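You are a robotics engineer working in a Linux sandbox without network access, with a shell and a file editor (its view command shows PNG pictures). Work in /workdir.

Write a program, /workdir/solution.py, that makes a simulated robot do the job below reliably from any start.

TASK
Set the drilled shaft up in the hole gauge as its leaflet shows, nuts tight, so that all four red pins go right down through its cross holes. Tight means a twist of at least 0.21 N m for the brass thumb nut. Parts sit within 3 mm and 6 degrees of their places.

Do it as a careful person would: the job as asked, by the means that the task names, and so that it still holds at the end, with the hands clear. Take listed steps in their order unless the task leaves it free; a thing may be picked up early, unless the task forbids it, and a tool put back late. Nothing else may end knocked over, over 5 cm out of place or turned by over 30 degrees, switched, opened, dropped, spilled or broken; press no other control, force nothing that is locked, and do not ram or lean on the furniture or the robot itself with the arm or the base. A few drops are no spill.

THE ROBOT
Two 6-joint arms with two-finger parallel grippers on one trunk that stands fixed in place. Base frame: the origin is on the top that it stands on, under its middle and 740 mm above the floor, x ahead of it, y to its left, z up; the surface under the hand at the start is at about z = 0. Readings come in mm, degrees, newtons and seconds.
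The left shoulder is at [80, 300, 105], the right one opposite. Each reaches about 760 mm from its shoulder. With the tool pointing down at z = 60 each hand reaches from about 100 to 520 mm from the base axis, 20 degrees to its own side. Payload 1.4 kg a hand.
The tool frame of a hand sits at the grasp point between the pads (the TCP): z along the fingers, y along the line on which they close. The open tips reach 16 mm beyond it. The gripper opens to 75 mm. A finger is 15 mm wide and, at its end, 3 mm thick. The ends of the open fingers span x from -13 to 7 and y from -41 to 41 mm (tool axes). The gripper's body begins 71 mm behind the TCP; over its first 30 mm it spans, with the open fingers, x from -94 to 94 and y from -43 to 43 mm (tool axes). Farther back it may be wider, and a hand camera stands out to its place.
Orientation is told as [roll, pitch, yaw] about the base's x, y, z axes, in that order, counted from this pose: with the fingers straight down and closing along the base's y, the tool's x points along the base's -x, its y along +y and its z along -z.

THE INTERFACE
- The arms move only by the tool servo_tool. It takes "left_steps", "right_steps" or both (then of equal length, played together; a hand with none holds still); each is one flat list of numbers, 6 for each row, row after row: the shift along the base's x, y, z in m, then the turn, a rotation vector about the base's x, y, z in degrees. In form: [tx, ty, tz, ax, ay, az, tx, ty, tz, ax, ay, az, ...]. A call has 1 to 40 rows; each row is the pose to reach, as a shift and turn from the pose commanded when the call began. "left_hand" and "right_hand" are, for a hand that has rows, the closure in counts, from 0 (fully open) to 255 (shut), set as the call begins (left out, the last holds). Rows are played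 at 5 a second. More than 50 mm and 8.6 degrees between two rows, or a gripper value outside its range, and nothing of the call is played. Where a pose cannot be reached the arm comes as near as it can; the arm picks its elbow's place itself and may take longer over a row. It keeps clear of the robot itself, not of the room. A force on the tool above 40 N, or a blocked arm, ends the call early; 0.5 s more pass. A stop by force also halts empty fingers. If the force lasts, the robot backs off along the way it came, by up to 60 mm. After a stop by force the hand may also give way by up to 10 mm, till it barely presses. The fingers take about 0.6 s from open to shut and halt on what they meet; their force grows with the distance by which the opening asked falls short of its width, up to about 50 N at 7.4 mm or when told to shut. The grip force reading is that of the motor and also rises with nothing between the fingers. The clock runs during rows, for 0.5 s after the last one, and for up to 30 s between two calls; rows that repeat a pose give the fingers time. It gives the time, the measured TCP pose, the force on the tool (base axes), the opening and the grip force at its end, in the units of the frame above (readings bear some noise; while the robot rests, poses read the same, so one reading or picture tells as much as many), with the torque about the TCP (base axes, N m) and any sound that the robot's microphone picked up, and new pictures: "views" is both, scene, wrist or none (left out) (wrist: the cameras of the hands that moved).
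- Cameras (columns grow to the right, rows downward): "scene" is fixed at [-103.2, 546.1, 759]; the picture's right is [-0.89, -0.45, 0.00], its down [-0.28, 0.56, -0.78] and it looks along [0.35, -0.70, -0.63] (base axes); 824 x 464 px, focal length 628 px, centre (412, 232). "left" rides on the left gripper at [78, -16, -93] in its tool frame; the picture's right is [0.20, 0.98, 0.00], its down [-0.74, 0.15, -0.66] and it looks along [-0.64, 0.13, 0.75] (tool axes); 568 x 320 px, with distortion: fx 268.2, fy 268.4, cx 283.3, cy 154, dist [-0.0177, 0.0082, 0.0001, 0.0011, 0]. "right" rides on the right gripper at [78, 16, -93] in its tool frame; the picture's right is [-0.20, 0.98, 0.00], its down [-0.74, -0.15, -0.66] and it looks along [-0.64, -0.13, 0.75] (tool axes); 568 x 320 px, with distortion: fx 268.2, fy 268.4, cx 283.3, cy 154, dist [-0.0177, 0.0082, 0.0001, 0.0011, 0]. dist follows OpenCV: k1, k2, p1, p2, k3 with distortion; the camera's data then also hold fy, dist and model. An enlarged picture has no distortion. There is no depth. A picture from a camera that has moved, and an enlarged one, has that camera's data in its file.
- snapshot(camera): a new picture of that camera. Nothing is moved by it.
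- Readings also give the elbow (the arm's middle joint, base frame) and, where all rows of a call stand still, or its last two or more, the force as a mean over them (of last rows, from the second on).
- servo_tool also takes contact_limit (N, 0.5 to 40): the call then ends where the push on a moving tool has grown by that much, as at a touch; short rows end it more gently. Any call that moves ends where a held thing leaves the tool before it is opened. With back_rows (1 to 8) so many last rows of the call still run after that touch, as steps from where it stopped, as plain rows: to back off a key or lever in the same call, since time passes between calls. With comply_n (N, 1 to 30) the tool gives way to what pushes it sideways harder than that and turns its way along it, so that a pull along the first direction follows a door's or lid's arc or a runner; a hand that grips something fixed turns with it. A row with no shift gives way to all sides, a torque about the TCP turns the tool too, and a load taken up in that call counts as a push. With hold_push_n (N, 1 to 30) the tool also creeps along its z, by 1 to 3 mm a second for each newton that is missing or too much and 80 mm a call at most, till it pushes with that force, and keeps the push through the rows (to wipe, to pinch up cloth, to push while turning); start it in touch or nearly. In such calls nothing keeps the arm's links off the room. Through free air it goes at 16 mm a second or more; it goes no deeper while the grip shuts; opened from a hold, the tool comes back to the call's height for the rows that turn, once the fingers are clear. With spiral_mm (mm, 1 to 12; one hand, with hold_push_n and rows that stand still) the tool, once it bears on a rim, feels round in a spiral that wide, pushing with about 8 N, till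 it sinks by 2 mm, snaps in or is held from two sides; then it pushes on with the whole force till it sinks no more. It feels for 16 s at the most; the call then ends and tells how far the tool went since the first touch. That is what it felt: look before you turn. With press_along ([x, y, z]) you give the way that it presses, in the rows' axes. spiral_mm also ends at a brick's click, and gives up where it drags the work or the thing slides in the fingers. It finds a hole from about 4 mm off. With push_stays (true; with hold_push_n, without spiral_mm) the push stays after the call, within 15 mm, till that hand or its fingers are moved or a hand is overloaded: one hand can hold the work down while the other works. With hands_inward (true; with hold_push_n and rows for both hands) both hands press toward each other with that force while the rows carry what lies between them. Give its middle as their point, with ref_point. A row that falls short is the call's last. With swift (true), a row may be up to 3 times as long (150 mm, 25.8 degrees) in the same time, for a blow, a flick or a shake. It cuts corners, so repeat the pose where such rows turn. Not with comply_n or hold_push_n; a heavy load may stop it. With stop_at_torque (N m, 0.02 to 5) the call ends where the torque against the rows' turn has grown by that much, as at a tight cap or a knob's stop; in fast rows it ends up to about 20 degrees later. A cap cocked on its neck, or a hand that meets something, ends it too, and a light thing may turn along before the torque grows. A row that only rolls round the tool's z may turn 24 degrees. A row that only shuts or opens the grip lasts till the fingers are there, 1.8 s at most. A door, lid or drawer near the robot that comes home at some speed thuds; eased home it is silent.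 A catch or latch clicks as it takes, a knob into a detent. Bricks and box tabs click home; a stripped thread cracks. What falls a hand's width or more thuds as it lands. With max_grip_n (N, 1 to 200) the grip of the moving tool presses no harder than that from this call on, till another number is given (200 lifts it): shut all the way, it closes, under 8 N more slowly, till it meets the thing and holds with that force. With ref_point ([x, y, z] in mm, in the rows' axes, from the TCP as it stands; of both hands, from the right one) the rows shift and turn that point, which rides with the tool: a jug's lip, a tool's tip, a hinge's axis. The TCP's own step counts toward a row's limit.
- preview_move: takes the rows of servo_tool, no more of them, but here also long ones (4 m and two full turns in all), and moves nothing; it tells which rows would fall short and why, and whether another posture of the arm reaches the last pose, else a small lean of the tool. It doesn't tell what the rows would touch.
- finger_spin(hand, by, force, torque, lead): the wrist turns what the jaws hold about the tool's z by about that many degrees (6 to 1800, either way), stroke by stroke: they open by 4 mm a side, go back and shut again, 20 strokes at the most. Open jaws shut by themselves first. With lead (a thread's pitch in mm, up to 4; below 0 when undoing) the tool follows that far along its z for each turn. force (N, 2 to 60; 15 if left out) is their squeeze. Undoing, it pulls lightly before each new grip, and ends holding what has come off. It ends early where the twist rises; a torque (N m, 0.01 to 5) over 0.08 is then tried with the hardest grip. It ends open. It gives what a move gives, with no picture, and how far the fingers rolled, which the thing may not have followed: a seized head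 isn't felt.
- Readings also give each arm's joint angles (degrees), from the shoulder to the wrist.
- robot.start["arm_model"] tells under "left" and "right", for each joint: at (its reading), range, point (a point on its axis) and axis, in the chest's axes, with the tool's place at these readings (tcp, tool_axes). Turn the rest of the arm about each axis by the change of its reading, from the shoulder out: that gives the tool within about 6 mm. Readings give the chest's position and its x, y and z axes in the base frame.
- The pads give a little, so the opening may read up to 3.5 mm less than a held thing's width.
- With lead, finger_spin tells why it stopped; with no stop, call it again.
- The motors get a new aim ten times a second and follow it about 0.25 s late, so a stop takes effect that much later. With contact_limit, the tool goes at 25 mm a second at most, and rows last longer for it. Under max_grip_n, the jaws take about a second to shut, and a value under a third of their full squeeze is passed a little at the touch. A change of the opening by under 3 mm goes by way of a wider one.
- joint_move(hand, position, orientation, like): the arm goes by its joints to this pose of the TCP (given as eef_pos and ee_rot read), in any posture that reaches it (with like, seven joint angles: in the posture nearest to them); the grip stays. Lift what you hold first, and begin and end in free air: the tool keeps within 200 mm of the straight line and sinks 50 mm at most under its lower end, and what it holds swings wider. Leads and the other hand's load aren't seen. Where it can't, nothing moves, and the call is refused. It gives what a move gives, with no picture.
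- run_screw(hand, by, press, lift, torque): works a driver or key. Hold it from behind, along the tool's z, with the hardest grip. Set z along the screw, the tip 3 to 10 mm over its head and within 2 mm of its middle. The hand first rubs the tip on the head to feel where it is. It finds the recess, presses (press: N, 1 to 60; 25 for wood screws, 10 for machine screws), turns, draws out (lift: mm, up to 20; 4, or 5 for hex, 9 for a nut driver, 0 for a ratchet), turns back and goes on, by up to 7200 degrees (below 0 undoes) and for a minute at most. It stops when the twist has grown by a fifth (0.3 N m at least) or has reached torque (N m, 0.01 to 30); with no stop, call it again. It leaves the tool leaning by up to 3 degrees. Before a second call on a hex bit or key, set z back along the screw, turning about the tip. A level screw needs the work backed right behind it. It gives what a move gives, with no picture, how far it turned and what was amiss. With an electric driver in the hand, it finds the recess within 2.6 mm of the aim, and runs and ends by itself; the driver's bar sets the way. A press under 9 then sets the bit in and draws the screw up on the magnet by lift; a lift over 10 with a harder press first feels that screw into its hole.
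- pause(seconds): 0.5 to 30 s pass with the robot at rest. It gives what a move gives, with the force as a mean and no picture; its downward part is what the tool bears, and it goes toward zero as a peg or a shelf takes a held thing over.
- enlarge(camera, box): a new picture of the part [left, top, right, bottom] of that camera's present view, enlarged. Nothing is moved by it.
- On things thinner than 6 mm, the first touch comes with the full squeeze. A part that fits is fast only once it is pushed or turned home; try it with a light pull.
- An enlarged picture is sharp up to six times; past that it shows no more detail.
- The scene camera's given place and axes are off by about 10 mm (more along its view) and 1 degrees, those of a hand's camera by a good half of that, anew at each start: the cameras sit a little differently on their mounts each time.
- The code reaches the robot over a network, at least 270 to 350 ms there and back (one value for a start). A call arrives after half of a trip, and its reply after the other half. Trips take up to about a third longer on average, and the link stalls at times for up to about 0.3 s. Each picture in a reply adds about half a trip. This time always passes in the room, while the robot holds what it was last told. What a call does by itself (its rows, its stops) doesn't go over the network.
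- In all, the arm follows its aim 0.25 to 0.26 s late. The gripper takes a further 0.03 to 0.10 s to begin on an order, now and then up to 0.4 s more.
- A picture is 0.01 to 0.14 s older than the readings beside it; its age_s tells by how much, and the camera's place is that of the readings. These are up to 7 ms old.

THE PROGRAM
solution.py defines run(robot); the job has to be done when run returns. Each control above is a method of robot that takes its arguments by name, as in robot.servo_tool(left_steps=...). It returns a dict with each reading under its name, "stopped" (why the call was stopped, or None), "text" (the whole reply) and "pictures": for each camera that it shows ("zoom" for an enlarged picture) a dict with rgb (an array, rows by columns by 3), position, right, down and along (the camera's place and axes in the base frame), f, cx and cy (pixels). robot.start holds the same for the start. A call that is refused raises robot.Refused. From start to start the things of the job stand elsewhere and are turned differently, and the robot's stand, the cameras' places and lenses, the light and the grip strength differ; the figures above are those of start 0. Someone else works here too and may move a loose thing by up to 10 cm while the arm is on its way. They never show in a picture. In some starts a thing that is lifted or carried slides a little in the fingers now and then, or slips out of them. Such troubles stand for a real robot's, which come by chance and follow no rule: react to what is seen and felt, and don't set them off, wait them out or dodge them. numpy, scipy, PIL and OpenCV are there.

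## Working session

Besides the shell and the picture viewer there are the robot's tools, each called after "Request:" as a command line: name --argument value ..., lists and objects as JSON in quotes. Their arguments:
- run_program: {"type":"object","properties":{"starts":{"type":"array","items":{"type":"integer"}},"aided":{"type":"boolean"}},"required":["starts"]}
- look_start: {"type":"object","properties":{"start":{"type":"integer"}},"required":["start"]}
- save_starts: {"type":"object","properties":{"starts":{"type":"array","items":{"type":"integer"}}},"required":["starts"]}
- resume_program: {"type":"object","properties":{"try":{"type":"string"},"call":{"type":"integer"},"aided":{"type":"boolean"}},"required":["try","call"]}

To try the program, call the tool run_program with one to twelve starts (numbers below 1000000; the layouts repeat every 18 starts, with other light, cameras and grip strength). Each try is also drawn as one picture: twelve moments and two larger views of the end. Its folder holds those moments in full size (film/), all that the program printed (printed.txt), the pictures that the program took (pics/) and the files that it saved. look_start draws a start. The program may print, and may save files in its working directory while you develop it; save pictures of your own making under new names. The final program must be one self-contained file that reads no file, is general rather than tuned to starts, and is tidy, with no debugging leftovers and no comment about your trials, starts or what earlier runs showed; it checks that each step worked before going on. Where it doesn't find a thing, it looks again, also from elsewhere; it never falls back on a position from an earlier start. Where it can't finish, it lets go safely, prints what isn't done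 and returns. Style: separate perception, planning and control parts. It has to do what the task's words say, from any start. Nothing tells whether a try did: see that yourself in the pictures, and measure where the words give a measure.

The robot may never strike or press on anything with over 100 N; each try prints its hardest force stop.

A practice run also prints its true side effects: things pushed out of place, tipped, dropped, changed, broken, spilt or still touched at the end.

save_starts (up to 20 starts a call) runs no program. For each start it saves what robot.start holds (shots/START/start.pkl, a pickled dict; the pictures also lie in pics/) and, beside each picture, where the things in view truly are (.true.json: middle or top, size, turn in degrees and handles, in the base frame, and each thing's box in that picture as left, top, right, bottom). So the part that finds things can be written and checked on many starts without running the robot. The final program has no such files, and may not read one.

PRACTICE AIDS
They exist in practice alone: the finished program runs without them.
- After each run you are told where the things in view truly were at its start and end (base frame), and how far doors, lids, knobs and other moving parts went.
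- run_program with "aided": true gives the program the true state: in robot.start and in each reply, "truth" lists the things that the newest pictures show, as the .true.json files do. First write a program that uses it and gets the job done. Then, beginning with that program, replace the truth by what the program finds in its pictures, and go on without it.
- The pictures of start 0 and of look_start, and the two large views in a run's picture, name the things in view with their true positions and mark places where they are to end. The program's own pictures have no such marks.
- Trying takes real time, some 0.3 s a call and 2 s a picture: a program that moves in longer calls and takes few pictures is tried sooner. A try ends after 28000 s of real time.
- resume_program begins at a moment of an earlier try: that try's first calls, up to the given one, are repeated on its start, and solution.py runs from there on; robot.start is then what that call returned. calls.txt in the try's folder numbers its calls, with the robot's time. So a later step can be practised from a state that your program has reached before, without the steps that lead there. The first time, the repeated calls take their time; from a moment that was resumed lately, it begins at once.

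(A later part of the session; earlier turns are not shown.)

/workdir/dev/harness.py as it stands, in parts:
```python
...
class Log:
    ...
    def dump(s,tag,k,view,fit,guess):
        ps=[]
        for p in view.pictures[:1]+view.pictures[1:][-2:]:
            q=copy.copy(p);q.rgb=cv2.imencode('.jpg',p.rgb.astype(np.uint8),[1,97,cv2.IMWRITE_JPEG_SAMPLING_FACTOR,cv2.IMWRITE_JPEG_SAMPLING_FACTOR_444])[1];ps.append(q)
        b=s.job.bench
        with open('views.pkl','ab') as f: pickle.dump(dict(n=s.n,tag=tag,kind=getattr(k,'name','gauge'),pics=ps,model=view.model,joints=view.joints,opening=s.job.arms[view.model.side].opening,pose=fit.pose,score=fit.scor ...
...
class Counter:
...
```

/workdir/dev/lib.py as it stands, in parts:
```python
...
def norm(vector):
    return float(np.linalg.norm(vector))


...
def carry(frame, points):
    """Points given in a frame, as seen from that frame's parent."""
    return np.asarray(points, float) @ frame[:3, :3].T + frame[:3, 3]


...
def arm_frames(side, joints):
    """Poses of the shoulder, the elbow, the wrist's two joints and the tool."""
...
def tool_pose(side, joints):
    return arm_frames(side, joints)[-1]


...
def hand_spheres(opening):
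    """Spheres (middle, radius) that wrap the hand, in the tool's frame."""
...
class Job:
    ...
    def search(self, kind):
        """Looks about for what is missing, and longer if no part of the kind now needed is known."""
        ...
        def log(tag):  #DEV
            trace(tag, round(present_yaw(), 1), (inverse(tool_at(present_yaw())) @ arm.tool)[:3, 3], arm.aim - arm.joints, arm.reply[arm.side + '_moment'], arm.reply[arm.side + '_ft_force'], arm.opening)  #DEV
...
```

```bash
cd /workdir/dev; cat e3.py; python3 - <<'E'
import pickle,re,collections,numpy as np
for s in (5,3):
    L=pickle.load(open(f'/workdir/runs/014_start{s}/log.pkl','rb'))
    c=collections.Counter()
    for side,Q,t in L:
        k=re.sub(r'-?\d+(\.\d+)?','#',t)[:260]
        c[k]+=1
    for k,n in c.most_common(12): print(n,repr(k))
E
```

```text
from dbg import *
def run(robot):
    arms={h:Arm(robot,h) for h in SIDE};ob=Obstacles(ROBOT_BOXES+[UNKNOWN_LAYER]);hand=hand_spheres(75);log=[]
    for a in arms.values():
        a.follow([straight(a.model,a.tool,shifted(a.tool,(-25,0,90)))]);a.follow(route(a.model,a.aim,PARK,ob,hand))
    seed=int(abs(robot.start['pictures']['scene']['position'][0])*100);rng=np.random.default_rng(seed)
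    a=arms['right' if seed%3 else 'left'];m=a.model
    while len(log)<500:
        az=rng.uniform(-90,165)*SIDE[a.side];r=rng.uniform(60,330);p=m.foot+rot_z(az)@X*r+Z*rng.choice([20,20,60,120,200])
        tilt=rng.choice([0,0,15,30,50,70]);R=turn(rot_z(rng.uniform(0,360))@X*tilt)@rot_z(rng.uniform(0,360))@DOWN
        q=m.joints(pose(p,R),3)
        if q is None: continue
        room=ob_r.clearance(m.spheres(q,hand),-99)
        if room<-25 or room>39 and q[2]<125 and rng.random()<.85: continue
        hub=np.r_[min(q[0],110),HUB];up=leaning(m,pose(p+Z*80,R))
        if up is None: continue
        Q=np.vstack([np.linspace(a.aim,hub,6)[1:],np.linspace(hub,up,13)[1:],np.linspace(up,q,13)[1:]])
        T=[tool_pose(a.side,x) for x in Q];prev=a.command
        rows=[np.r_[(t[:3,3]-a.command[:3,3])/1000,turn_vector(t[:3,:3]@a.command[:3,:3].T)] for t in T]
        try: t=robot.preview_move(**{a.side+'_steps':np.ravel(rows).tolist()})['text']
        except robot.Refused as e: t='REF '+str(e)
        log.append((a.side,Q,t))
    pickle.dump(log,open('log.pkl','wb'))
    a=arms['right'];q=np.array([26,-28,138,70,90,47.]);a.follow([[np.r_[26,HUB]],[q]][0:1]);a.follow([[q]])
    t=a.model.tool(q);a.glide(shifted(t,-30*Z),3);print(a.reply['text']);print([k for k in a.reply]);print(a.joints,a.aim)
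ob_r=Obstacles(ROBOT_BOXES)
278 'every row is in reach'
76 "right hand would fall short: row #, #, #, #, #, #, #, #, #, #, #, #, #, #, #, #, #, #, #, #, #, #, #, #, # (row #: the arm would meet the robot's body; short by # mm and # degrees; another posture of the arm reaches the last pose)"
22 "right hand would fall short: row #, #, #, #, #, #, #, #, #, #, #, #, #, #, #, #, #, #, #, #, #, #, #, #, # (row #: the arm would meet the robot's body; short by # mm and # degrees; no clear posture reaches the last pose from here; it does with the tool turned "
11 "right hand would fall short: row #, #, #, #, #, #, #, #, #, #, #, #, #, #, #, #, #, #, #, #, #, #, #, #, # (row #: the arm would meet the robot's body; short by # mm and # degrees; no clear posture reaches the last pose from here)"
10 "right hand would fall short: row #, # (row #: the arm would meet the robot's body; short by # mm and # degrees; no clear posture reaches the last pose from here; it does with the tool turned by [#, #, #] degrees about the base axes)"
8 "right hand would fall short: row #, #, # (row #: the arm would meet the robot's body; short by # mm and # degrees; no clear posture reaches the last pose from here; it does with the tool turned by [#, #, #] degrees about the base axes)"
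8 "right hand would fall short: row #, #, #, #, #, #, #, #, #, #, #, # (row #: the arm would meet the robot's body; short by # mm and # degrees; no clear posture reaches the last pose from here; it does with the tool turned by [#, #, #] degrees about the base axe"
7 "right hand would fall short: row #, #, #, #, #, #, #, #, #, #, #, #, # (row #: the arm would meet the robot's body; short by # mm and # degrees; no clear posture reaches the last pose from here)"
7 "right hand would fall short: row #, #, #, #, #, #, # (row #: the arm would meet the robot's body; short by # mm and # degrees; no clear posture reaches the last pose from here; it does with the tool turned by [#, #, #] degrees about the base axes)"
6 "right hand would fall short: row #, #, #, #, #, # (row #: the arm would meet the robot's body; short by # mm and # degrees; no clear posture reaches the last pose from here; it does with the tool turned by [#, #, #] degrees about the base axes)"
6 "right hand would fall short: row #, #, #, #, #, #, #, #, #, #, #, #, # (row #: the arm would meet the robot's body; short by # mm and # degrees; no clear posture reaches the last pose from here; it does with the tool turned by [#, #, #] degrees about the base "
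4 "right hand would fall short: row #, #, #, #, #, #, #, #, #, #, #, #, #, # (row #: the arm would meet the robot's body; short by # mm and # degrees; no clear posture reaches the last pose from here; it does with the tool turned by [#, #, #] degrees about the ba"
297 'every row is in reach'
69 "right hand would fall short: row #, #, #, #, #, #, #, #, #, #, #, #, #, #, #, #, #, #, #, #, #, #, #, #, # (row #: the arm would meet the robot's body; short by # mm and # degrees; another posture of the arm reaches the last pose)"
16 "right hand would fall short: row #, #, #, #, #, #, #, #, #, #, #, #, #, #, #, #, #, #, #, #, #, #, #, #, # (row #: the arm would meet the robot's body; short by # mm and # degrees; no clear posture reaches the last pose from here; it does with the tool turned "
9 "right hand would fall short: row #, #, #, #, #, #, #, #, #, #, #, #, # (row #: the arm would meet the robot's body; short by # mm and # degrees; no clear posture reaches the last pose from here; it does with the tool turned by [#, #, #] degrees about the base "
8 "right hand would fall short: row #, #, #, #, #, #, #, #, #, #, #, #, #, # (row #: the arm would meet the robot's body; short by # mm and # degrees; no clear posture reaches the last pose from here)"
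8 "right hand would fall short: row #, #, #, #, #, #, #, #, #, #, #, #, #, #, #, #, #, #, #, #, #, #, #, #, # (row #: the arm would meet the robot's body; short by # mm and # degrees; no clear posture reaches the last pose from here)"
7 "right hand would fall short: row #, #, #, #, #, #, #, #, #, #, #, #, # (row #: the arm would meet the robot's body; short by # mm and # degrees; no clear posture reaches the last pose from here)"
6 "right hand would fall short: row #, #, #, #, #, #, #, # (row #: the arm would meet the robot's body; short by # mm and # degrees; no clear posture reaches the last pose from here; it does with the tool turned by [#, #, #] degrees about the base axes)"
5 "right hand would fall short: row #, #, # (row #: the arm would meet the robot's body; short by # mm and # degrees; no clear posture reaches the last pose from here; it does with the tool turned by [#, #, #] degrees about the base axes)"
5 "right hand would fall short: row #, #, #, #, #, #, #, #, #, #, #, # (row #: the arm would meet the robot's body; short by # mm and # degrees; no clear posture reaches the last pose from here; it does with the tool turned by [#, #, #] degrees about the base axe"
4 "right hand would fall short: row #, #, #, #, #, #, #, #, #, #, # (row #: the arm would meet the robot's body; short by # mm and # degrees; no clear posture reaches the last pose from here; it does with the tool turned by [#, #, #] degrees about the base axes)"
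4 "right hand would fall short: row #, #, #, # (row #: the arm would meet the robot's body; short by # mm and # degrees; no clear posture reaches the last pose from here; it does with the tool turned by [#, #, #] degrees about the base axes)"
```

```bash
cd /workdir/dev; cat dbg.py | head -30; cat > t_self.py <<'E'
from dbg import *
import re,collections
free=[];hit=[]
for s in (5,3):
    L=pickle.load(open(f'/workdir/runs/014_start{s}/log.pkl','rb'))
    for side,Q,t in L:
        if t.startswith('every'): free+=list(Q[5:]); continue
        m=re.search(r'short: row (\d+)',t)
        if not m: print(t[:200]);continue
        k=int(m.group(1))-1
        free+=list(Q[5:k]); hit.append((k,Q[k],Q[max(k-1,0)],re.search(r'\(row \d+: ([^;]*);',t).group(1),float(re.search(r'short by ([\d.]+)',t).group(1))))
print(collections.Counter(h[3] for h in hit), collections.Counter(h[0] for h in hit))
pickle.dump((np.array(free),hit),open('self.pkl','wb'))
for h in sorted(hit,key=lambda h:h[0])[::6]:
    print(h[0],h[2].round(),h[1].round(),tool_pose('right',h[1])[:3,3].round(),h[4])
E
python3 t_self.py
```

```text
from lib import *
import pickle,json,glob
np.set_printoptions(precision=2,suppress=True,linewidth=180)
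def draw(pic,items,scale=2,covers=()):
    im=cv2.resize(pic.rgb.astype(np.uint8),None,fx=scale,fy=scale,interpolation=cv2.INTER_CUBIC)
    for it in items:
        sh,T=it[:2]; col=it[2] if len(it)>2 else (255,0,255)
        eye=inverse(T)[:3,3];e=sh.edges_from(eye);P=carry(T,e[:,:3]);f=~sh.hides(eye,e[:,:3],-.3)&(P[:,2]>10)
        for c,cp,m in covers:
            b=inverse(cp);f&=~c.hides(b[:3,3],carry(b,P),m)
        for u in (pic.project(P[f])+.5)*scale-.5:
            cv2.circle(im,(int(u[0]*16),int(u[1]*16)),12,col,-1,cv2.LINE_AA,4)
    return im
def show(ims,cols=2,name='a'):
    h=max(i.shape[0] for i in ims);w=max(i.shape[1] for i in ims)
    W=np.zeros((h*((len(ims)+cols-1)//cols),w*cols,3),np.uint8)
    for k,i in enumerate(ims): W[k//cols*h:k//cols*h+i.shape[0],k%cols*w:k%cols*w+i.shape[1]]=i
    cv2.imwrite(f'/workdir/pics/{name}.png',W[...,::-1])
def readpose(d,h): return pose(d[h+'_eef_pos'],Rotation.from_euler('xyz',d[h+'_ee_rot'],degrees=True).as_matrix()@DOWN)
def readq(d,h): return np.array(d[h+'_joint angles'])[[0,1,3,4,5,6]]
def bundle(build,par,free,obs,iters=4,reach=(2,1,.6,.5),psig=None,verbose=True):
    """obs: list of dict(T,guess,cov,pics,covers,arg)"""
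    par=dict(par);par0=dict(par)
    for it in range(iters):
        n=len(free);A=np.diag([1/(psig or {}).get(k,5.)**2 for k in free]);b=-A@np.array([par[k]-par0[k] for k in free]);sc=[];cache={}
        for o in obs:
            arg=o.get('arg')
            if arg not in cache: cache[arg]=(build(par,arg),[build({**par,k:par[k]+1e-4},arg) for k in free])
            sh,shs=cache[arg]
            f=fit_shape(sh,o['guess'],o['cov'],o['pics'],o.get('covers',()),reach,begin=o['T']);o['T']=f.pose;o['fit']=f;sc.append(f.score)
Counter({"the arm would meet the robot's body": 401, 'joint 6 at its end (1 is at the shoulder)': 12, 'joint 4, 6 at its end (1 is at the shoulder)': 7, 'joint 4 at its end (1 is at the shoulder)': 5}) Counter({4: 238, 16: 35, 15: 20, 27: 13, 21: 13, 17: 13, 26: 12, 22: 12, 14: 11, 24: 8, 25: 8, 23: 7, 20: 6, 18: 6, 28: 6, 13: 4, 12: 3, 11: 3, 19: 3, 10: 2, 6: 1, 7: 1})
4 [ 81.  -5. 100.  70.  90.   0.] [110.  -5. 100.  70.  90.   0.] [-31. -50. 163.] 71.0
4 [ 77.  -5. 100.  70.  90.   0.] [106.  -5. 100.  70.  90.   0.] [-11. -44. 163.] 51.0
4 [ 81.  -5. 100.  70.  90.   0.] [110.  -5. 100.  70.  90.   0.] [-31. -50. 163.] 71.0
4 [ 81.  -5. 100.  70.  90.   0.] [110.  -5. 100.  70.  90.   0.] [-31. -50. 163.] 71.0
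4 [ 81.  -5. 100.  70.  90.   0.] [110.  -5. 100.  70.  90.   0.] [-31. -50. 163.] 71.0
4 [ 81.  -5. 100.  70.  90.   0.] [110.  -5. 100.  70.  90.   0.] [-31. -50. 163.] 71.0
4 [ 81.  -5. 100.  70.  90.   0.] [110.  -5. 100.  70.  90.   0.] [-31. -50. 163.] 71.0
4 [ 81.  -5. 100.  70.  90.   0.] [110.  -5. 100.  70.  90.   0.] [-31. -50. 163.] 71.0
4 [ 76.  -5. 100.  70.  90.   0.] [104.  -5. 100.  70.  90.   0.] [ -2. -41. 163.] 42.0
4 [ 81.  -5. 100.  70.  90.   0.] [110.  -5. 100.  70.  90.   0.] [-31. -50. 163.] 71.0
4 [ 81.  -5. 100.  70.  90.   0.] [110.  -5. 100.  70.  90.   0.] [-31. -50. 163.] 71.0
4 [ 81.  -5. 100.  70.  90.   0.] [110.  -5. 100.  70.  90.   0.] [-31. -50. 163.] 71.0
4 [ 81.  -5. 100.  70.  90.   0.] [110.  -5. 100.  70.  90.   0.] [-31. -50. 163.] 71.0
4 [ 81.  -5. 100.  70.  90.   0.] [110.  -5. 100.  70.  90.   0.] [-31. -50. 163.] 71.0
4 [ 81.  -5. 100.  70.  90.   0.] [110.  -5. 100.  70.  90.   0.] [-31. -50. 163.] 71.0
4 [ 81.  -5. 100.  70.  90.   0.] [110.  -5. 100.  70.  90.   0.] [-31. -50. 163.] 71.0
4 [ 81.  -5. 100.  70.  90.   0.] [110.  -5. 100.  70.  90.   0.] [-31. -50. 163.] 71.0
4 [ 81.  -5. 100.  70.  90.   0.] [110.  -5. 100.  70.  90.   0.] [-31. -50. 163.] 71.0
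4 [ 81.  -5. 100.  70.  90.   0.] [110.  -5. 100.  70.  90.   0.] [-31. -50. 163.] 71.0
4 [ 81.  -5. 100.  70.  90.   0.] [110.  -5. 100.  70.  90.   0.] [-31. -50. 163.] 71.0
4 [ 81.  -5. 100.  70.  90.   0.] [110.  -5. 100.  70.  90.   0.] [-31. -50. 163.] 71.0
4 [ 81.  -5. 100.  70.  90.   0.] [110.  -5. 100.  70.  90.   0.] [-31. -50. 163.] 71.0
4 [ 81.  -5. 100.  70.  90.   0.] [110.  -5. 100.  70.  90.   0.] [-31. -50. 163.] 72.0
4 [ 81.  -5. 100.  70.  90.   0.] [110.  -5. 100.  70.  90.   0.] [-31. -50. 163.] 72.0
4 [ 81.  -5. 100.  70.  90.   0.] [110.  -5. 100.  70.  90.   0.] [-31. -50. 163.] 72.0
4 [ 81.  -5. 100.  70.  90.   0.] [110.  -5. 100.  70.  90.   0.] [-31. -50. 163.] 72.0
4 [ 81.  -5. 100.  70.  90.   0.] [110.  -5. 100.  70.  90.   0.] [-31. -50. 163.] 72.0
4 [ 81.  -5. 100.  70.  90.   0.] [110.  -5. 100.  70.  90.   0.] [-31. -50. 163.] 72.0
4 [ 70.  -5. 100.  70.  90.   0.] [ 96.  -5. 100.  70.  90.   0.] [ 31. -36. 163.] 7.0
4 [ 81.  -5. 100.  70.  90.   0.] [110.  -5. 100.  70.  90.   0.] [-31. -50. 163.] 72.0
4 [ 81.  -5. 100.  70.  90.   0.] [110.  -5. 100.  70.  90.   0.] [-31. -50. 163.] 72.0
4 [ 81.  -5. 100.  70.  90.   0.] [110.  -5. 100.  70.  90.   0.] [-31. -50. 163.] 72.0
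4 [ 81.  -5. 100.  70.  90.   0.] [110.  -5. 100.  70.  90.   0.] [-31. -50. 163.] 72.0
4 [ 71.  -5. 100.  70.  90.   0.] [ 97.  -5. 100.  70.  90.   0.] [ 27. -36. 163.] 12.0
4 [ 81.  -5. 100.  70.  90.   0.] [110.  -5. 100.  70.  90.   0.] [-31. -50. 163.] 72.0
4 [ 81.  -5. 100.  70.  90.   0.] [110.  -5. 100.  70.  90.   0.] [-31. -50. 163.] 72.0
4 [ 75.  -5. 100.  70.  90.   0.] [102.  -5. 100.  70.  90.   0.] [  5. -40. 163.] 35.0
4 [ 81.  -5. 100.  70.  90.   0.] [110.  -5. 100.  70.  90.   0.] [-31. -50. 163.] 72.0
4 [ 73.  -5. 100.  70.  90.   0.] [100.  -5. 100.  70.  90.   0.] [ 12. -38. 163.] 26.0
4 [ 81.  -5. 100.  70.  90.   0.] [110.  -5. 100.  70.  90.   0.] [-31. -50. 163.] 72.0
10 [ 64.  12. 120.  77.  76.  16.] [ 64.  15. 124.  78.  73.  19.] [  57. -163.   56.] 17.0
12 [ 81. -17. 108.  66.  85. -58.] [ 81. -19. 109.  65.  85. -66.] [127. -43. 185.] 5.0
14 [-37. -30. 127.  82.  91.  44.] [-38. -33. 130.  83.  91.  49.] [ 155. -337.  115.] 7.0
14 [-105.  -18.  137.   78.   58.    6.] [-105.  -19.  141.   78.   55.    7.] [ 142. -384.   97.] 15.0
15 [-83. -14. 140.  76.  56.  31.] [-83. -15. 144.  77.  52.  34.] [ 188. -346.   96.] 5.0
15 [ 21. -32. 129.  80.  90.  34.] [ 21. -34. 132.  81.  90.  38.] [ 135. -242.  108.] 9.0
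15 [-92. -34. 130.  81.  91.  29.] [-92. -37. 133.  82.  91.  32.] [  78. -382.  109.] 13.0
15 [ 55. -15. 113.  80.  89. -87.] [ 55. -16. 114.  81.  89. -95.] [ 211. -153.  142.] 2.0
16 [ 84.  -5. 105.  78.  89. -56.] [ 84.  -5. 105.  79.  89. -61.] [119. -75. 141.] 1.0
16 [  5. -37. 133.  83.  90.  89.] [  5. -40. 136.  84.  90.  97.] [ 160. -247.  100.] 10.0
16 [ 56. -45. 136.  57.  53. -11.] [ 56. -49. 139.  55.  50. -12.] [  62. -121.  143.] 6.0
16 [ 92. -33. 133.  59. 110.   8.] [ 91. -36. 136.  58. 111.   9.] [ 110. -138.  102.] 4.0
16 [-39. -37. 133.  83.  91. -90.] [-38. -40. 136.  85.  91. -99.] [ 113. -400.  100.] 11.0
17 [-87. -31. 134.  63.  64. -24.] [-87. -30. 135.  61.  64. -24.] [ 126. -453.   94.] 7.0
17 [-30. -21. 137.  78.  63.  97.] [-30. -20. 139.  76.  63.  97.] [ 228. -265.   91.] 5.0
17 [-99. -31. 134.  59.  66. -15.] [-99. -30. 135.  57.  66. -15.] [  90. -475.   95.] 5.0
18 [-56. -36. 136.  80.  91. -90.] [-56. -35. 138.  78.  91. -91.] [  88. -424.   88.] 5.0
20 [ 31. -29. 137.  73.  89. -47.] [ 31. -29. 138.  71.  89. -47.] [ 171. -269.   72.] 5.0
21 [ 53.  15. 127.  85.  71.   9.] [ 54.  18. 126.  85.  72.  12.] [  66. -189.   73.] 5.0
21 [ 69. -24. 135.  69.  89.  57.] [ 69. -23. 136.  67.  89.  57.] [  74. -155.   67.] 7.0
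22 [-93.  -5. 166.  18.  21.  73.] [-93.  -2. 167.  15.  21.  73.] [ 223. -430.   55.] 4.0
22 [ 50.   9. 138.  78.  61.  51.] [ 51.  10. 139.  76.  62.  51.] [  27. -168.   61.] 5.0
23 [-69. -23. 138.  65.  91. -28.] [-69. -23. 139.  64.  91. -28.] [  82. -424.   53.] 7.0
24 [ 16. -18. 137.  62.  90.   6.] [ 16. -18. 138.  60.  90.   6.] [ 189. -256.   45.] 6.0
24 [ 71.  -8. 141.  66. 113. -65.] [ 71.  -7. 142.  65. 113. -65.] [ 193. -222.   44.] 6.0
25 [-28. -11. 145.  61. 117. -53.] [-28. -10. 146.  59. 117. -53.] [ 104. -446.   39.] 6.0
26 [ 52.  -6. 136.  56.  59. -14.] [ 52.  -6. 137.  54.  59. -14.] [  96. -131.   33.] 8.0
26 [-40.  -5. 134.  66.  85. -20.] [-40.  -5. 135.  64.  85. -20.] [ 155. -380.   32.] 6.0
27 [-85. -18. 141.  57.  91.  30.] [-85. -18. 142.  55.  91.  30.] [  90. -436.   27.] 9.0
27 [ 95. -22. 143.  59.  89.  87.] [ 95. -22. 145.  57.  89.  87.] [   0. -145.   29.] 8.0
28 [-36. -18. 133.  65.  76. -22.] [-36. -17. 135.  63.  76. -22.] [ 190. -363.   59.] 7.0
```

```bash
cd /workdir/dev; cat > t_self2.py <<'E'
from dbg import *
free,hit=pickle.load(open('self.pkl','rb'))
H=np.array([h[1] for h in hit if 'body' in h[3] and h[4]<13]);sh=np.array([h[4] for h in hit if 'body' in h[3] and h[4]<13])
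hand=hand_spheres(75)
def seg(P,a,b):
    t=np.clip((P[:,:3]-a)@(b-a)/norm(b-a)**2,0,1);return np.linalg.norm(P[:,:3]-a-t[:,None]*(b-a),axis=1)-P[:,3]
def feats(q):
    s,e,w,r,t=arm_frames('right',q)
    P=np.vstack([np.c_[carry(t,hand[:,:3]),hand[:,3]],np.r_[w[:3,3],45],np.r_[r[:3,3],48]])
    foot=np.array([60,-300,0.])
    d=[seg(P,foot,foot+70*Z),seg(P,s[:3,3],e[:3,3]),seg(P,0*Z,160*Z),seg(P,160*Z,500*Z)]
    return [x.min() for x in d],[x.argmin() for x in d]
FH=np.array([feats(q)[0] for q in H]);AH=np.array([feats(q)[1] for q in H]);FF=np.array([feats(q)[0] for q in free[::2]])
print(len(hand));print('free min pct',np.percentile(FF,[0,.1,1,3],axis=0))
for q,f,a,s in sorted(zip(H.tolist(),FH.tolist(),AH.tolist(),sh),key=lambda x:x[1][1]):
    print(np.round(q).astype(int),np.round(f).astype(int),len(hand)-np.array(a),s)
E
python3 t_self2.py | awk 'NR<7 || NR%2==0'
```

```text
250
free min pct [[45.24 11.61 15.16 -8.88]
 [60.14 23.11 25.11 -1.03]
 [74.95 37.95 41.   20.53]
 [83.66 47.13 55.92 42.27]]
[-85   1 134  86  63  -2] [ 60  13 341 337] [207   2   2   2] 6.0
[-83 -11 130  84  79 -16] [ 79  20 329 326] [241   1   1   1] 7.0
[ -2 -17 136  62  90   3] [ 74  26 284 284] [2 2 1 1] 6.0
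[-49  -7 133  70  89 -13] [ 91  28 344 344] [1 1 1 1] 3.0
[ 55 -13 136  60  74  -3] [ 71  29 128 137] [ 2  2 68 36] 7.0
[ 50 -20 133  67  89  -4] [ 89  30 170 172] [ 1  1 40 40] 3.0
[-86 -19 134  65  91  -1] [ 85  31 338 337] [1 1 2 2] 3.0
[ 73 -17 135  61  89   1] [78 31 88 98] [ 2  2 40 40] 7.0
[-93  -1 127  80  75 -11] [ 99  33 355 354] [241   1   2   2] 6.0
[  2 -25 139  84 112 -69] [ 69  33 303 304] [96 68 40 40] 10.0
[ 60  -2 129  85 103  29] [ 79  33 160 154] [241   2  -1  -1] 7.0
[  5 -40 136  84  90  97] [ 71  34 204 201] [183 119   2   2] 10.0
[-87 -30 135  61  64 -24] [ 77  35 343 343] [1 1 1 1] 7.0
[-40  -5 135  64  85 -20] [ 80  35 353 354] [1 1 1 1] 6.0
[ 80 -18 134  63  89 -15] [84 36 82 84] [ 1  1 40 12] 5.0
[ 91 -36 133  82  89  29] [ 62  37 117 116] [239 187  40  40] 12.0
[ -5  15 136  83  63  19] [ 64  37 223 237] [175  43 240 240] 9.0
[ 17 -18 130  84  88 -41] [ 60  37 246 246] [240 208  40  40] 12.0
[ 21 -34 132  81  90  38] [ 65  39 197 193] [239 167   1   1] 9.0
[-33 -34 134  80  91 -52] [ 65  39 337 337] [240 124  20  20] 10.0
[ 85 -23 136  67  89 -25] [87 39 97 97] [ 1  1 12 12] 7.0
[ 34 -30 133  86 106  51] [ 61  40 190 190] [239 189   1   1] 8.0
[-79 -38 133  83  91  64] [ 66  40 339 339] [239 171  15  15] 11.0
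[-99 -30 135  57  66 -15] [ 81  40 348 348] [1 1 1 1] 5.0
[ 19 -31 140  71  90 -64] [ 71  40 243 245] [100  44  40  40] 10.0
[ 53 -16 139  51 103  -9] [ 73  41 185 181] [ 1  1 -1 -1] 7.0
[-34 -46 142  70  89 -70] [ 76  41 333 321] [44 48 40  0] 7.0
[ 81   9 131  68 132  11] [90 42 73 64] [ 1  1 -1  0] 4.0
[ 41 -14 134  83 109 -32] [ 68  42 225 218] [248  44  -1  -1] 4.0
[ -65  -37  137   80   91 -110] [ 81  42 341 341] [120  68  40  40] 6.0
[ -6  -5 138  84  59  70] [ 75  42 217 223] [ 67  67 239 239] 5.0
[ 62 -33 131  84  76 -66] [ 69  42 158 152] [240 188  14  14] 6.0
[-29 -30 138  72  90 -58] [ 74  42 345 346] [100  44  36  36] 5.0
[ 85 -59 145  65  96  39] [ 67  42 132 130] [ 2  2 68 68] 4.0
[ 91 -35 132  81  89 -53] [ 69  42 116 115] [240 168  39  39] 6.0
[ 83 -21 138  71  76 -40] [ 82  42 104 106] [168   1  14  14] 5.0
[  8 -28 139  56  38 -38] [ 74  43 215 220] [  1   1 240 240] 5.0
[ 64 -32 132  85  88 -69] [ 67  43 164 162] [244 196  14  14] 6.0
[ 59 -33 141  71  89 104] [76 43 79 79] [67 67  1  1] 8.0
[ 54  18 126  85  72  12] [ 70  43 132 138] [239   2  52  16] 5.0
[ 90 -29 139  70  89  44] [73 43 93 97] [99 43 40 40] 8.0
[ 66 -16 135  69 139   0] [106  44 152 142] [ 1  1 -1  0] 3.0
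[-36 -27 146  61  91 -36] [ 66  44 342 348] [44  1 16 16] 4.0
[ -3 -15 139  56  90 -25] [ 76  44 321 328] [ 1  1 16 16] 3.0
[ 31 -29 138  71  89 -47] [ 74  44 215 216] [124  44  40  40] 5.0
[ 19 -31 134  77  90 -53] [ 73  44 240 240] [240 100  40  40] 5.0
[ 64 -31 136  75  89 -43] [ 73  45 154 154] [188 100  12  12] 7.0
[ 54 -31 134  77  89 -55] [ 74  45 176 175] [208 100  12  12] 4.0
[-17 -29 147  63 120  75] [ 65  45 286 297] [15 15  2  2] 8.0
[-18 -40 126  86  93 -24] [ 81  46 305 303] [240 240  16  16] 4.0
[ 61 -39 130  83  92 -49] [ 76  46 182 175] [240 188  12  12] 9.0
[-91 -43 128  85  99  48] [ 80  47 323 320] [239 223   2   2] 6.0
[ -7 -39 128  84  93 -25] [ 81  48 297 296] [240   1  16  16] 7.0
[ -47  -22  136   78   99 -112] [ 88  49 357 358] [68 40 40 40] 9.0
[-34 -43 143  51 133 -12] [ 85  50 350 330] [1 1 1 0] 8.0
[-71 -59 152  59  81 -92] [ 78  50 325 302] [28 28  0  0] 6.0
[-102  -30  140   70   91   72] [ 82  51 372 373] [71 47 27 27] 7.0
[-67 -26 138  68  91  35] [ 86  52 322 322] [123   2   2   2] 9.0
[-73 -24 143  61  91  60] [ 78  55 370 370] [43 15  2  2] 6.0
[ 85 -25 137  68  89 -44] [ 88  58 102 102] [100  44  14  14] 8.0
[ 81 -25 137  68  89  37] [ 87  60  97 102] [99 43 40 40] 7.0
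[ 45 -16 151  50  39  24] [ 91  61  91 118] [ 15   2 248 188] 5.0
[-101  -43  154   54   64   62] [ 79  63 360 346] [19  8  0  0] 7.0
[ 69 -23 136  67  89  57] [ 95  65 108 112] [71 43 16 16] 7.0
[-93  -2 167  15  21  73] [ 85  69 388 390] [-1 -1 -1  0] 4.0
[ 71  -7 142  65 113 -65] [ 89  72 128 120] [56 24 -1  0] 6.0
[ 69  10 135  77  58  56] [90 75 79 80] [67 59 16  1] 4.0
[-74 -21 146  55  91  80] [ 94  77 393 401] [51 23 15 15] 3.0
[ 80 -18 139  59  89 -46] [100  77  99 104] [44 16 13 13] 3.0
[ 85  15 136  69 123 -38] [97 80 48 47] [44 16  0  0] 10.0
[ 90 -19 145  54  89  80] [102  84  75  98] [51 23 20 -1] 6.0
[ 86  16 138  57 130 -33] [110  95  43  43] [44  1  0  0] 3.0
[ 96  -5 100  70  90   0] [209 131  22  -9] [  2   2 206  12] 6.0
[ 96  -5 100  70  90   0] [209 131  23 -10] [  2   2 206  12] 9.0
[ 96  -5 100  70  90   0] [209 131  22  -9] [  2   2 206  12] 6.0
[ 97  -5 100  70  90   0] [209 131  25  -9] [  2   2 206  12] 12.0
[ 96  -5 100  70  90   0] [209 131  23 -10] [  2   2 206  12] 9.0
```

```bash
cd /workdir/dev; cat > t_self3.py <<'E'
from dbg import *
free,hit=pickle.load(open('self.pkl','rb'))
H=np.array([h[1] for h in hit if 'body' in h[3] and h[4]<13]);sh=np.array([h[4] for h in hit if 'body' in h[3] and h[4]<13])
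hand=hand_spheres(75);n=len(hand)
groups={'tip':np.where(hand[:,2]>-25)[0],'fing':np.where((hand[:,2]<=-25)&(hand[:,2]>-70))[0],'body':np.arange(n-14,n-5),'neck':[n-5],'cam':np.arange(n-4,n),'wrist':[n],'roll':[n+1]}
def seg(P,a,b):
    t=np.clip((P[:,:3]-a)@(b-a)/norm(b-a)**2,0,1);return np.linalg.norm(P[:,:3]-a-t[:,None]*(b-a),axis=1)-P[:,3]
names=[(g,p) for p in ('base','shoulder','upper','trunk','mast') for g in groups]
def feats(q):
    s,e,w,r,t=arm_frames('right',q)
    P=np.vstack([np.c_[carry(t,hand[:,:3]),hand[:,3]],np.r_[w[:3,3],45],np.r_[r[:3,3],48]])
    foot=np.array([60,-300,0.])
    d=[seg(P,foot,foot+70*Z),seg(P,carry(s,-20*Y),carry(s,20*Y)),seg(P,s[:3,3],e[:3,3]),seg(P,0*Z,160*Z),seg(P,160*Z-30*X,500*Z-30*X)]
    return [x[g].min() for x in d for g in groups.values()]
FH=np.array([feats(q) for q in H]);FF=np.array([feats(q) for q in free])
pickle.dump((names,FH,FF,H,sh),open('self3.pkl','wb'))
lo=np.percentile(FF,[0,.05,.2,.5],axis=0)
for i,nm in enumerate(names): print(nm,lo[:,i].round(),'hits under',[(FH[:,i]<l).sum() for l in lo[:,i]],'hit pct',np.percentile(FH[:,i],[0,10,50]).round())
E
python3 t_self3.py
```

```text
('tip', 'base') [68. 71. 75. 77.] hits under [np.int64(13), np.int64(22), np.int64(36), np.int64(40)] hit pct [60. 69. 92.]
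('fing', 'base') [62. 66. 71. 77.] hits under [np.int64(0), np.int64(2), np.int64(8), np.int64(30)] hit pct [65. 74. 91.]
('body', 'base') [70. 83. 93. 99.] hits under [np.int64(0), np.int64(1), np.int64(5), np.int64(11)] hit pct [ 78. 102. 124.]
('neck', 'base') [ 84.  99. 109. 119.] hits under [np.int64(0), np.int64(1), np.int64(4), np.int64(7)] hit pct [ 91. 125. 152.]
('cam', 'base') [45. 56. 67. 75.] hits under [np.int64(0), np.int64(0), np.int64(1), np.int64(15)] hit pct [ 64.  75. 134.]
('wrist', 'base') [ 92. 111. 123. 140.] hits under [np.int64(0), np.int64(1), np.int64(1), np.int64(2)] hit pct [109. 211. 243.]
('roll', 'base') [ 86.  95. 111. 124.] hits under [np.int64(1), np.int64(2), np.int64(2), np.int64(3)] hit pct [ 85. 154. 180.]
('tip', 'shoulder') [37. 42. 48. 51.] hits under [np.int64(13), np.int64(25), np.int64(38), np.int64(44)] hit pct [25. 37. 74.]
('fing', 'shoulder') [36. 39. 42. 45.] hits under [np.int64(13), np.int64(20), np.int64(30), np.int64(47)] hit pct [29. 37. 61.]
('body', 'shoulder') [45. 50. 60. 68.] hits under [np.int64(1), np.int64(1), np.int64(9), np.int64(17)] hit pct [45. 67. 89.]
('neck', 'shoulder') [49. 64. 77. 85.] hits under [np.int64(0), np.int64(1), np.int64(4), np.int64(8)] hit pct [ 52.  90. 115.]
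('cam', 'shoulder') [ 5. 14. 29. 38.] hits under [np.int64(0), np.int64(0), np.int64(3), np.int64(21)] hit pct [27. 37. 92.]
('wrist', 'shoulder') [ 68.  78.  86. 102.] hits under [np.int64(0), np.int64(1), np.int64(1), np.int64(2)] hit pct [ 76. 171. 203.]
('roll', 'shoulder') [54. 62. 78. 91.] hits under [np.int64(1), np.int64(1), np.int64(3), np.int64(4)] hit pct [ 50. 117. 144.]
('tip', 'upper') [45. 47. 50. 55.] hits under [np.int64(21), np.int64(33), np.int64(40), np.int64(45)] hit pct [34. 42. 79.]
('fing', 'upper') [42. 45. 47. 49.] hits under [np.int64(17), np.int64(36), np.int64(46), np.int64(53)] hit pct [30. 41. 63.]
('body', 'upper') [55. 58. 63. 71.] hits under [np.int64(1), np.int64(3), np.int64(9), np.int64(27)] hit pct [54. 67. 87.]
('neck', 'upper') [55. 67. 79. 88.] hits under [np.int64(0), np.int64(1), np.int64(4), np.int64(13)] hit pct [ 57.  90. 113.]
('cam', 'upper') [12. 20. 27. 33.] hits under [np.int64(0), np.int64(2), np.int64(6), np.int64(15)] hit pct [13. 33. 78.]
('wrist', 'upper') [62. 71. 79. 92.] hits under [np.int64(0), np.int64(1), np.int64(1), np.int64(2)] hit pct [ 69. 147. 168.]
('roll', 'upper') [54. 62. 78. 90.] hits under [np.int64(1), np.int64(1), np.int64(2), np.int64(4)] hit pct [ 50. 110. 131.]
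('tip', 'trunk') [21. 24. 31. 40.] hits under [np.int64(2), np.int64(8), np.int64(9), np.int64(9)] hit pct [ 20.  95. 262.]
('fing', 'trunk') [ 7. 25. 33. 39.] hits under [np.int64(0), np.int64(0), np.int64(0), np.int64(1)] hit pct [ 37.  80. 244.]
('body', 'trunk') [33. 47. 55. 63.] hits under [np.int64(0), np.int64(1), np.int64(1), np.int64(2)] hit pct [ 36.  90. 258.]
('neck', 'trunk') [60. 69. 76. 84.] hits under [np.int64(0), np.int64(1), np.int64(2), np.int64(2)] hit pct [ 62. 104. 282.]
('cam', 'trunk') [33. 39. 45. 55.] hits under [np.int64(0), np.int64(0), np.int64(0), np.int64(1)] hit pct [ 50. 121. 281.]
('wrist', 'trunk') [ 40.  50.  68. 101.] hits under [np.int64(1), np.int64(3), np.int64(3), np.int64(4)] hit pct [ 36. 160. 315.]
('roll', 'trunk') [35. 56. 65. 77.] hits under [np.int64(0), np.int64(1), np.int64(2), np.int64(5)] hit pct [ 52. 124. 285.]
('tip', 'mast') [19. 29. 37. 46.] hits under [np.int64(9), np.int64(9), np.int64(9), np.int64(9)] hit pct [  8. 138. 296.]
('fing', 'mast') [ 3. 12. 20. 35.] hits under [np.int64(9), np.int64(9), np.int64(9), np.int64(10)] hit pct [ -1. 108. 262.]
('body', 'mast') [20. 27. 35. 49.] hits under [np.int64(9), np.int64(10), np.int64(10), np.int64(10)] hit pct [  4. 109. 278.]
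('neck', 'mast') [33. 45. 53. 66.] hits under [np.int64(9), np.int64(9), np.int64(9), np.int64(10)] hit pct [ 18. 119. 299.]
('cam', 'mast') [23. 29. 54. 62.] hits under [np.int64(0), np.int64(0), np.int64(0), np.int64(1)] hit pct [ 59. 127. 292.]
('wrist', 'mast') [33. 50. 63. 70.] hits under [np.int64(0), np.int64(9), np.int64(9), np.int64(11)] hit pct [ 36. 103. 309.]
('roll', 'mast') [34. 45. 54. 64.] hits under [np.int64(9), np.int64(9), np.int64(9), np.int64(10)] hit pct [ 20.  99. 298.]
```

```bash
cd /workdir/dev; cat > t_self4.py <<'E'
from dbg import *
names,FH,FF,H,sh=pickle.load(open('self3.pkl','rb'))
free,_=pickle.load(open('self.pkl','rb'))
def m(F,p): return F[:,[i for i,n in enumerate(names) if n[1]==p]].min(1)
own=(m(FH,'trunk')>55)&(m(FH,'mast')>45);ownF=(m(FF,'trunk')>55)&(m(FF,'mast')>45)
print(own.sum(),len(FH),ownF.sum(),len(FF))
for A in (45,55,65,75,85):
  for B in (70,80,90,100):
    ch=(m(FH,'upper')<A)|(m(FH,'base')<B);cf=(m(FF,'upper')<A)|(m(FF,'base')<B)
    print(A,B,'missed',(own&~ch).sum(),'lost free',(cf&ownF).sum())
ch=(m(FH,'upper')<55)|(m(FH,'base')<80)
for q,f,s in zip(H[own&~ch],FH[own&~ch],sh[own&~ch]):
    t=tool_pose('right',q);print(q.round(),t[:3,3].round(),t[:3,2].round(1),'rad %.0f'%norm(t[:2,3]-(60,-300)),f[:21].round().astype(int),s)
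E
python3 t_self4.py
```

```text
139 154 15932 16460
45 70 missed 41 lost free 420
45 80 missed 28 lost free 615
45 90 missed 11 lost free 961
45 100 missed 2 lost free 1494
55 70 missed 23 lost free 1007
55 80 missed 19 lost free 1059
55 90 missed 11 lost free 1249
55 100 missed 2 lost free 1701
65 70 missed 12 lost free 1653
65 80 missed 12 lost free 1664
65 90 missed 9 lost free 1721
65 100 missed 2 lost free 2034
75 70 missed 6 lost free 2528
75 80 missed 6 lost free 2531
75 90 missed 6 lost free 2554
75 100 missed 1 lost free 2651
85 70 missed 0 lost free 3702
85 80 missed 0 lost free 3702
85 90 missed 0 lost free 3710
85 100 missed 0 lost free 3723
[-44. -19. 153.  16. 133. -11.] [ 125. -530.   40.] [-0.2 -0.7 -0.6] rad 239 [212 189 174 176  92 173 162 202 171 150 147  73 134 130 210 177 156 149  83 119 130] 4.0
[-93.  -2. 167.  15.  21.  73.] [ 223. -430.   55.] [ 0.9 -0.1 -0.4] rad 208 [156 113 106 100 126 109  85 145 101  84  84  94  76  69 163 118  97  90 101  69  69] 4.0
[-135.   18.  133.   86.   61.   61.] [  76. -445.   78.] [ 0.9  0.2 -0.5] rad 146 [ 89  82 109 136 183 245 171  60  57  89 110 149 215 144  72  60  87 105 137 175 125] 3.0
[ 95. -22. 145.  57.  89.  87.] [   0. -145.   29.] [-0.  0. -1.] rad 166 [111  97 118 135 166 210 155 106  77  90 104 131 170 118 107  78  91 104 138 146 116] 8.0
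[ 87. -26. 144.  62.  89.  99.] [  22. -140.   42.] [-0.  0. -1.] rad 164 [103  87 111 131 172 214 155  92  61  79  98 136 174 117  93  64  82  98 142 148 114] 6.0
[-53. -25. 142.  63.  91. -74.] [ 109. -438.   46.] [-0. -0. -1.] rad 147 [ 97  87 113 136 150 220 161  81  58  79 102 111 180 123  86  63  82 102 123 153 118] 7.0
[-28. -10. 146.  59. 117. -53.] [ 104. -446.   39.] [-0.4 -0.3 -0.9] rad 152 [ 98  83 102 122 143 202 142  87  55  72  95 102 164 110 101  68  79  97 111 142 107] 6.0
[ 80. -18. 139.  59.  89. -46.] [ 115. -159.   40.] [-0.  0. -1.] rad 151 [108 100 126 156 108 231 177  98  77  97 125  68 192 141  98  77  97 125  81 160 135] 3.0
[ 71.  -7. 142.  65. 113. -65.] [ 193. -222.   44.] [ 0.3 -0.4 -0.9] rad 154 [ 97  89 113 132 162 219 157  85  64  83 104 125 182 124  96  72  90 105 132 154 118] 6.0
[-74. -21. 146.  55.  91.  80.] [ 142. -435.   20.] [-0. -0. -1.] rad 158 [107  94 113 131 155 204 150 106  74  85 101 121 164 114 108  77  88 101 128 142 112] 3.0
[ 45. -16. 151.  50.  39.  24.] [  37. -126.   66.] [-0.6  0.5 -0.6] rad 176 [123  91 102 123  95 180 128 110  73  73  92  53 142  95 125  85  82  96  61 125  95] 5.0
[-92. -18. 134.  74. 102. 102.] [  62. -452.   60.] [-0.2  0.2 -1. ] rad 152 [104 104 136 156 184 253 188  80  73 101 121 148 214 150  82  75 101 119 152 174 136] 7.0
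[ 90. -19. 145.  54.  89.  80.] [  14. -139.   22.] [-0.  0. -1.] rad 167 [116 102 121 138 163 209 157 112  81  93 109 129 170 121 115  84  96 109 136 146 118] 6.0
[ 69. -23. 136.  67.  89.  57.] [  74. -155.   67.] [-0.  0. -1.] rad 146 [ 98  95 127 157 137 243 183  76  64  92 121  94 203 145  78  65  93 121 105 168 135] 7.0
[ 69.  10. 135.  77.  58.  56.] [ -12. -160.   67.] [-0.7 -0.3 -0.6] rad 158 [ 97  90 118 140 179 239 169  78  68  95 114 143 207 141  89  75  97 113 133 170 128] 4.0
[-71. -24. 143.  61.  91. -79.] [  66. -456.   41.] [-0. -0. -1.] rad 156 [105  93 117 137 160 218 160  92  67  84 105 123 178 123  96  71  88 105 130 151 119] 6.0
[-62.  -7. 131.  72.  92. -39.] [  90. -429.   59.] [-0.2  0.2 -1. ] rad 132 [ 94 100 138 169 127 262 199  79  76 106 137  83 224 164  79  77 104 134  78 179 148] 7.0
[ 85. -25. 137.  68.  89. -44.] [  98. -176.   67.] [-0.  0. -1.] rad 130 [ 88  88 120 152 111 240 179  68  58  85 116  66 200 141  68  58  85 116  74 166 131] 8.0
[ 81. -25. 137.  68.  89.  37.] [  50. -175.   68.] [-0.  0. -1.] rad 125 [ 88  87 119 151 102 239 178  68  58  84 115  57 199 139  68  60  84 114  61 165 130] 7.0
```

View /workdir/start0/pics/000_scene.png

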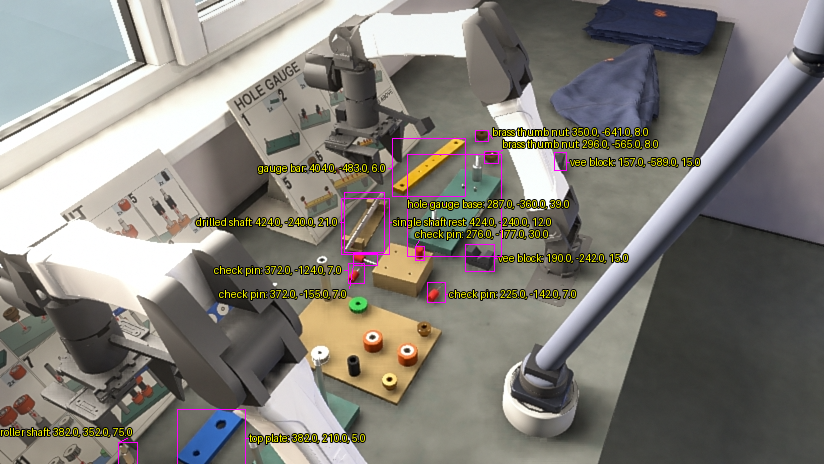

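```bash
cd /workdir/dev; cat f.sh lg.sh; grep -n -E "MOVE|TROUBLE|STOP|EXC" ../runs/013_start12/log.txt | cut -c1-200 | head -50
```

```text
#!/bin/bash
# usage: f.sh run_start from to [exclude]
grep -v -E "gauge|cand|twist|search|${4:-XXXX}" /workdir/runs/$1/log.txt | grep -v -E "confirm.*[0-9] $" | awk -v a=$2 -v b=$3 '$1>=a && $1<=b' | sed 's/, /,/g' | cut -c1-${W:-150}
#!/bin/bash
# usage: lg.sh run start [pattern]
grep -E "${3:-MOVE|sight|check|spin|STOP|EXC|Trouble|Error|END|route|gripped}" /workdir/runs/$1_start$2/log.txt | cut -c1-${W:-190}
63: 197 MOVE call 71 real 136 vee block 2 right c11 from [ 170. -183.    1.] tilt 0>0 open 66>66 w46 short 0
97: 270 MOVE call 102 real 188 vee block 1 left c13 from [177. -52.  -1.] tilt 1>0 open 66>66 w46 short 0
102: 300 STOP left stopped in row 9 (left hand): the held thing left the tool; the commanded pose is now the measured one 5.8 [185.9, -54.6, 128.4]
103: 300 TROUBLE the left arm was stopped in row 9 (left hand): the held thing left the tool; the commanded pose is now the measured one
110: 315 MOVE call 117 real 212 vee block 1 right c118 from [169. -63.  11.] tilt 1>0 open 66>66 w46 relay [118. -79.  10.]
119: 363 MOVE call 136 real 240 vee block 1 right c61 from [118. -79.  11.] tilt 29>60 open 66>66 w46 short 0
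145: 416 STOP right stopped in row 8 (right hand): the force on the tool passed its limit at 47 N (the readings are from after the stop); the commanded pose is now the measured one 45.5 [301.8, -87.3,
146: 416 TROUBLE the right arm was stopped in row 8 (right hand): the force on the tool passed its limit at 47 N (the readings are from after the stop); the commanded pose is now the measured one
149: 441 MOVE call 167 real 302 vee block 1 right c110 from [150. -39.  11.] tilt 1>0 open 66>66 w46 relay [ 262. -434.   10.]
154: 462 STOP right stopped in row 8 (right hand): the held thing left the tool; the commanded pose is now the measured one 0.1 [171.8, -34.9, 126.3]
155: 462 TROUBLE the right arm was stopped in row 8 (right hand): the held thing left the tool; the commanded pose is now the measured one
164: 471 MOVE call 180 real 320 vee block 1 right c79 from [148. -60.  11.] tilt 29>60 open 66>66 w46 short 0
182: 516 TROUBLE the vee block is not seen in the hand
192: 548 MOVE call 209 real 373 vee block 1 right c110 from [147. -19.  11.] tilt 1>0 open 66>66 w46 relay [ 262. -434.   10.]
199: 595 MOVE call 225 real 397 vee block 1 right c63 from [ 261. -434.   11.] tilt 30>60 open 66>66 w46 short 0
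205: 624 STOP right stopped in row 35 (right hand): the held thing left the tool; the commanded pose is now the measured one 4.2 [277.0, -82.2, 59.4]
206: 624 TROUBLE the right arm was stopped in row 35 (right hand): the held thing left the tool; the commanded pose is now the measured one
365: 884 TROUBLE the right arm finds no free way
366: 884 EXC Traceback (most recent call last):
```

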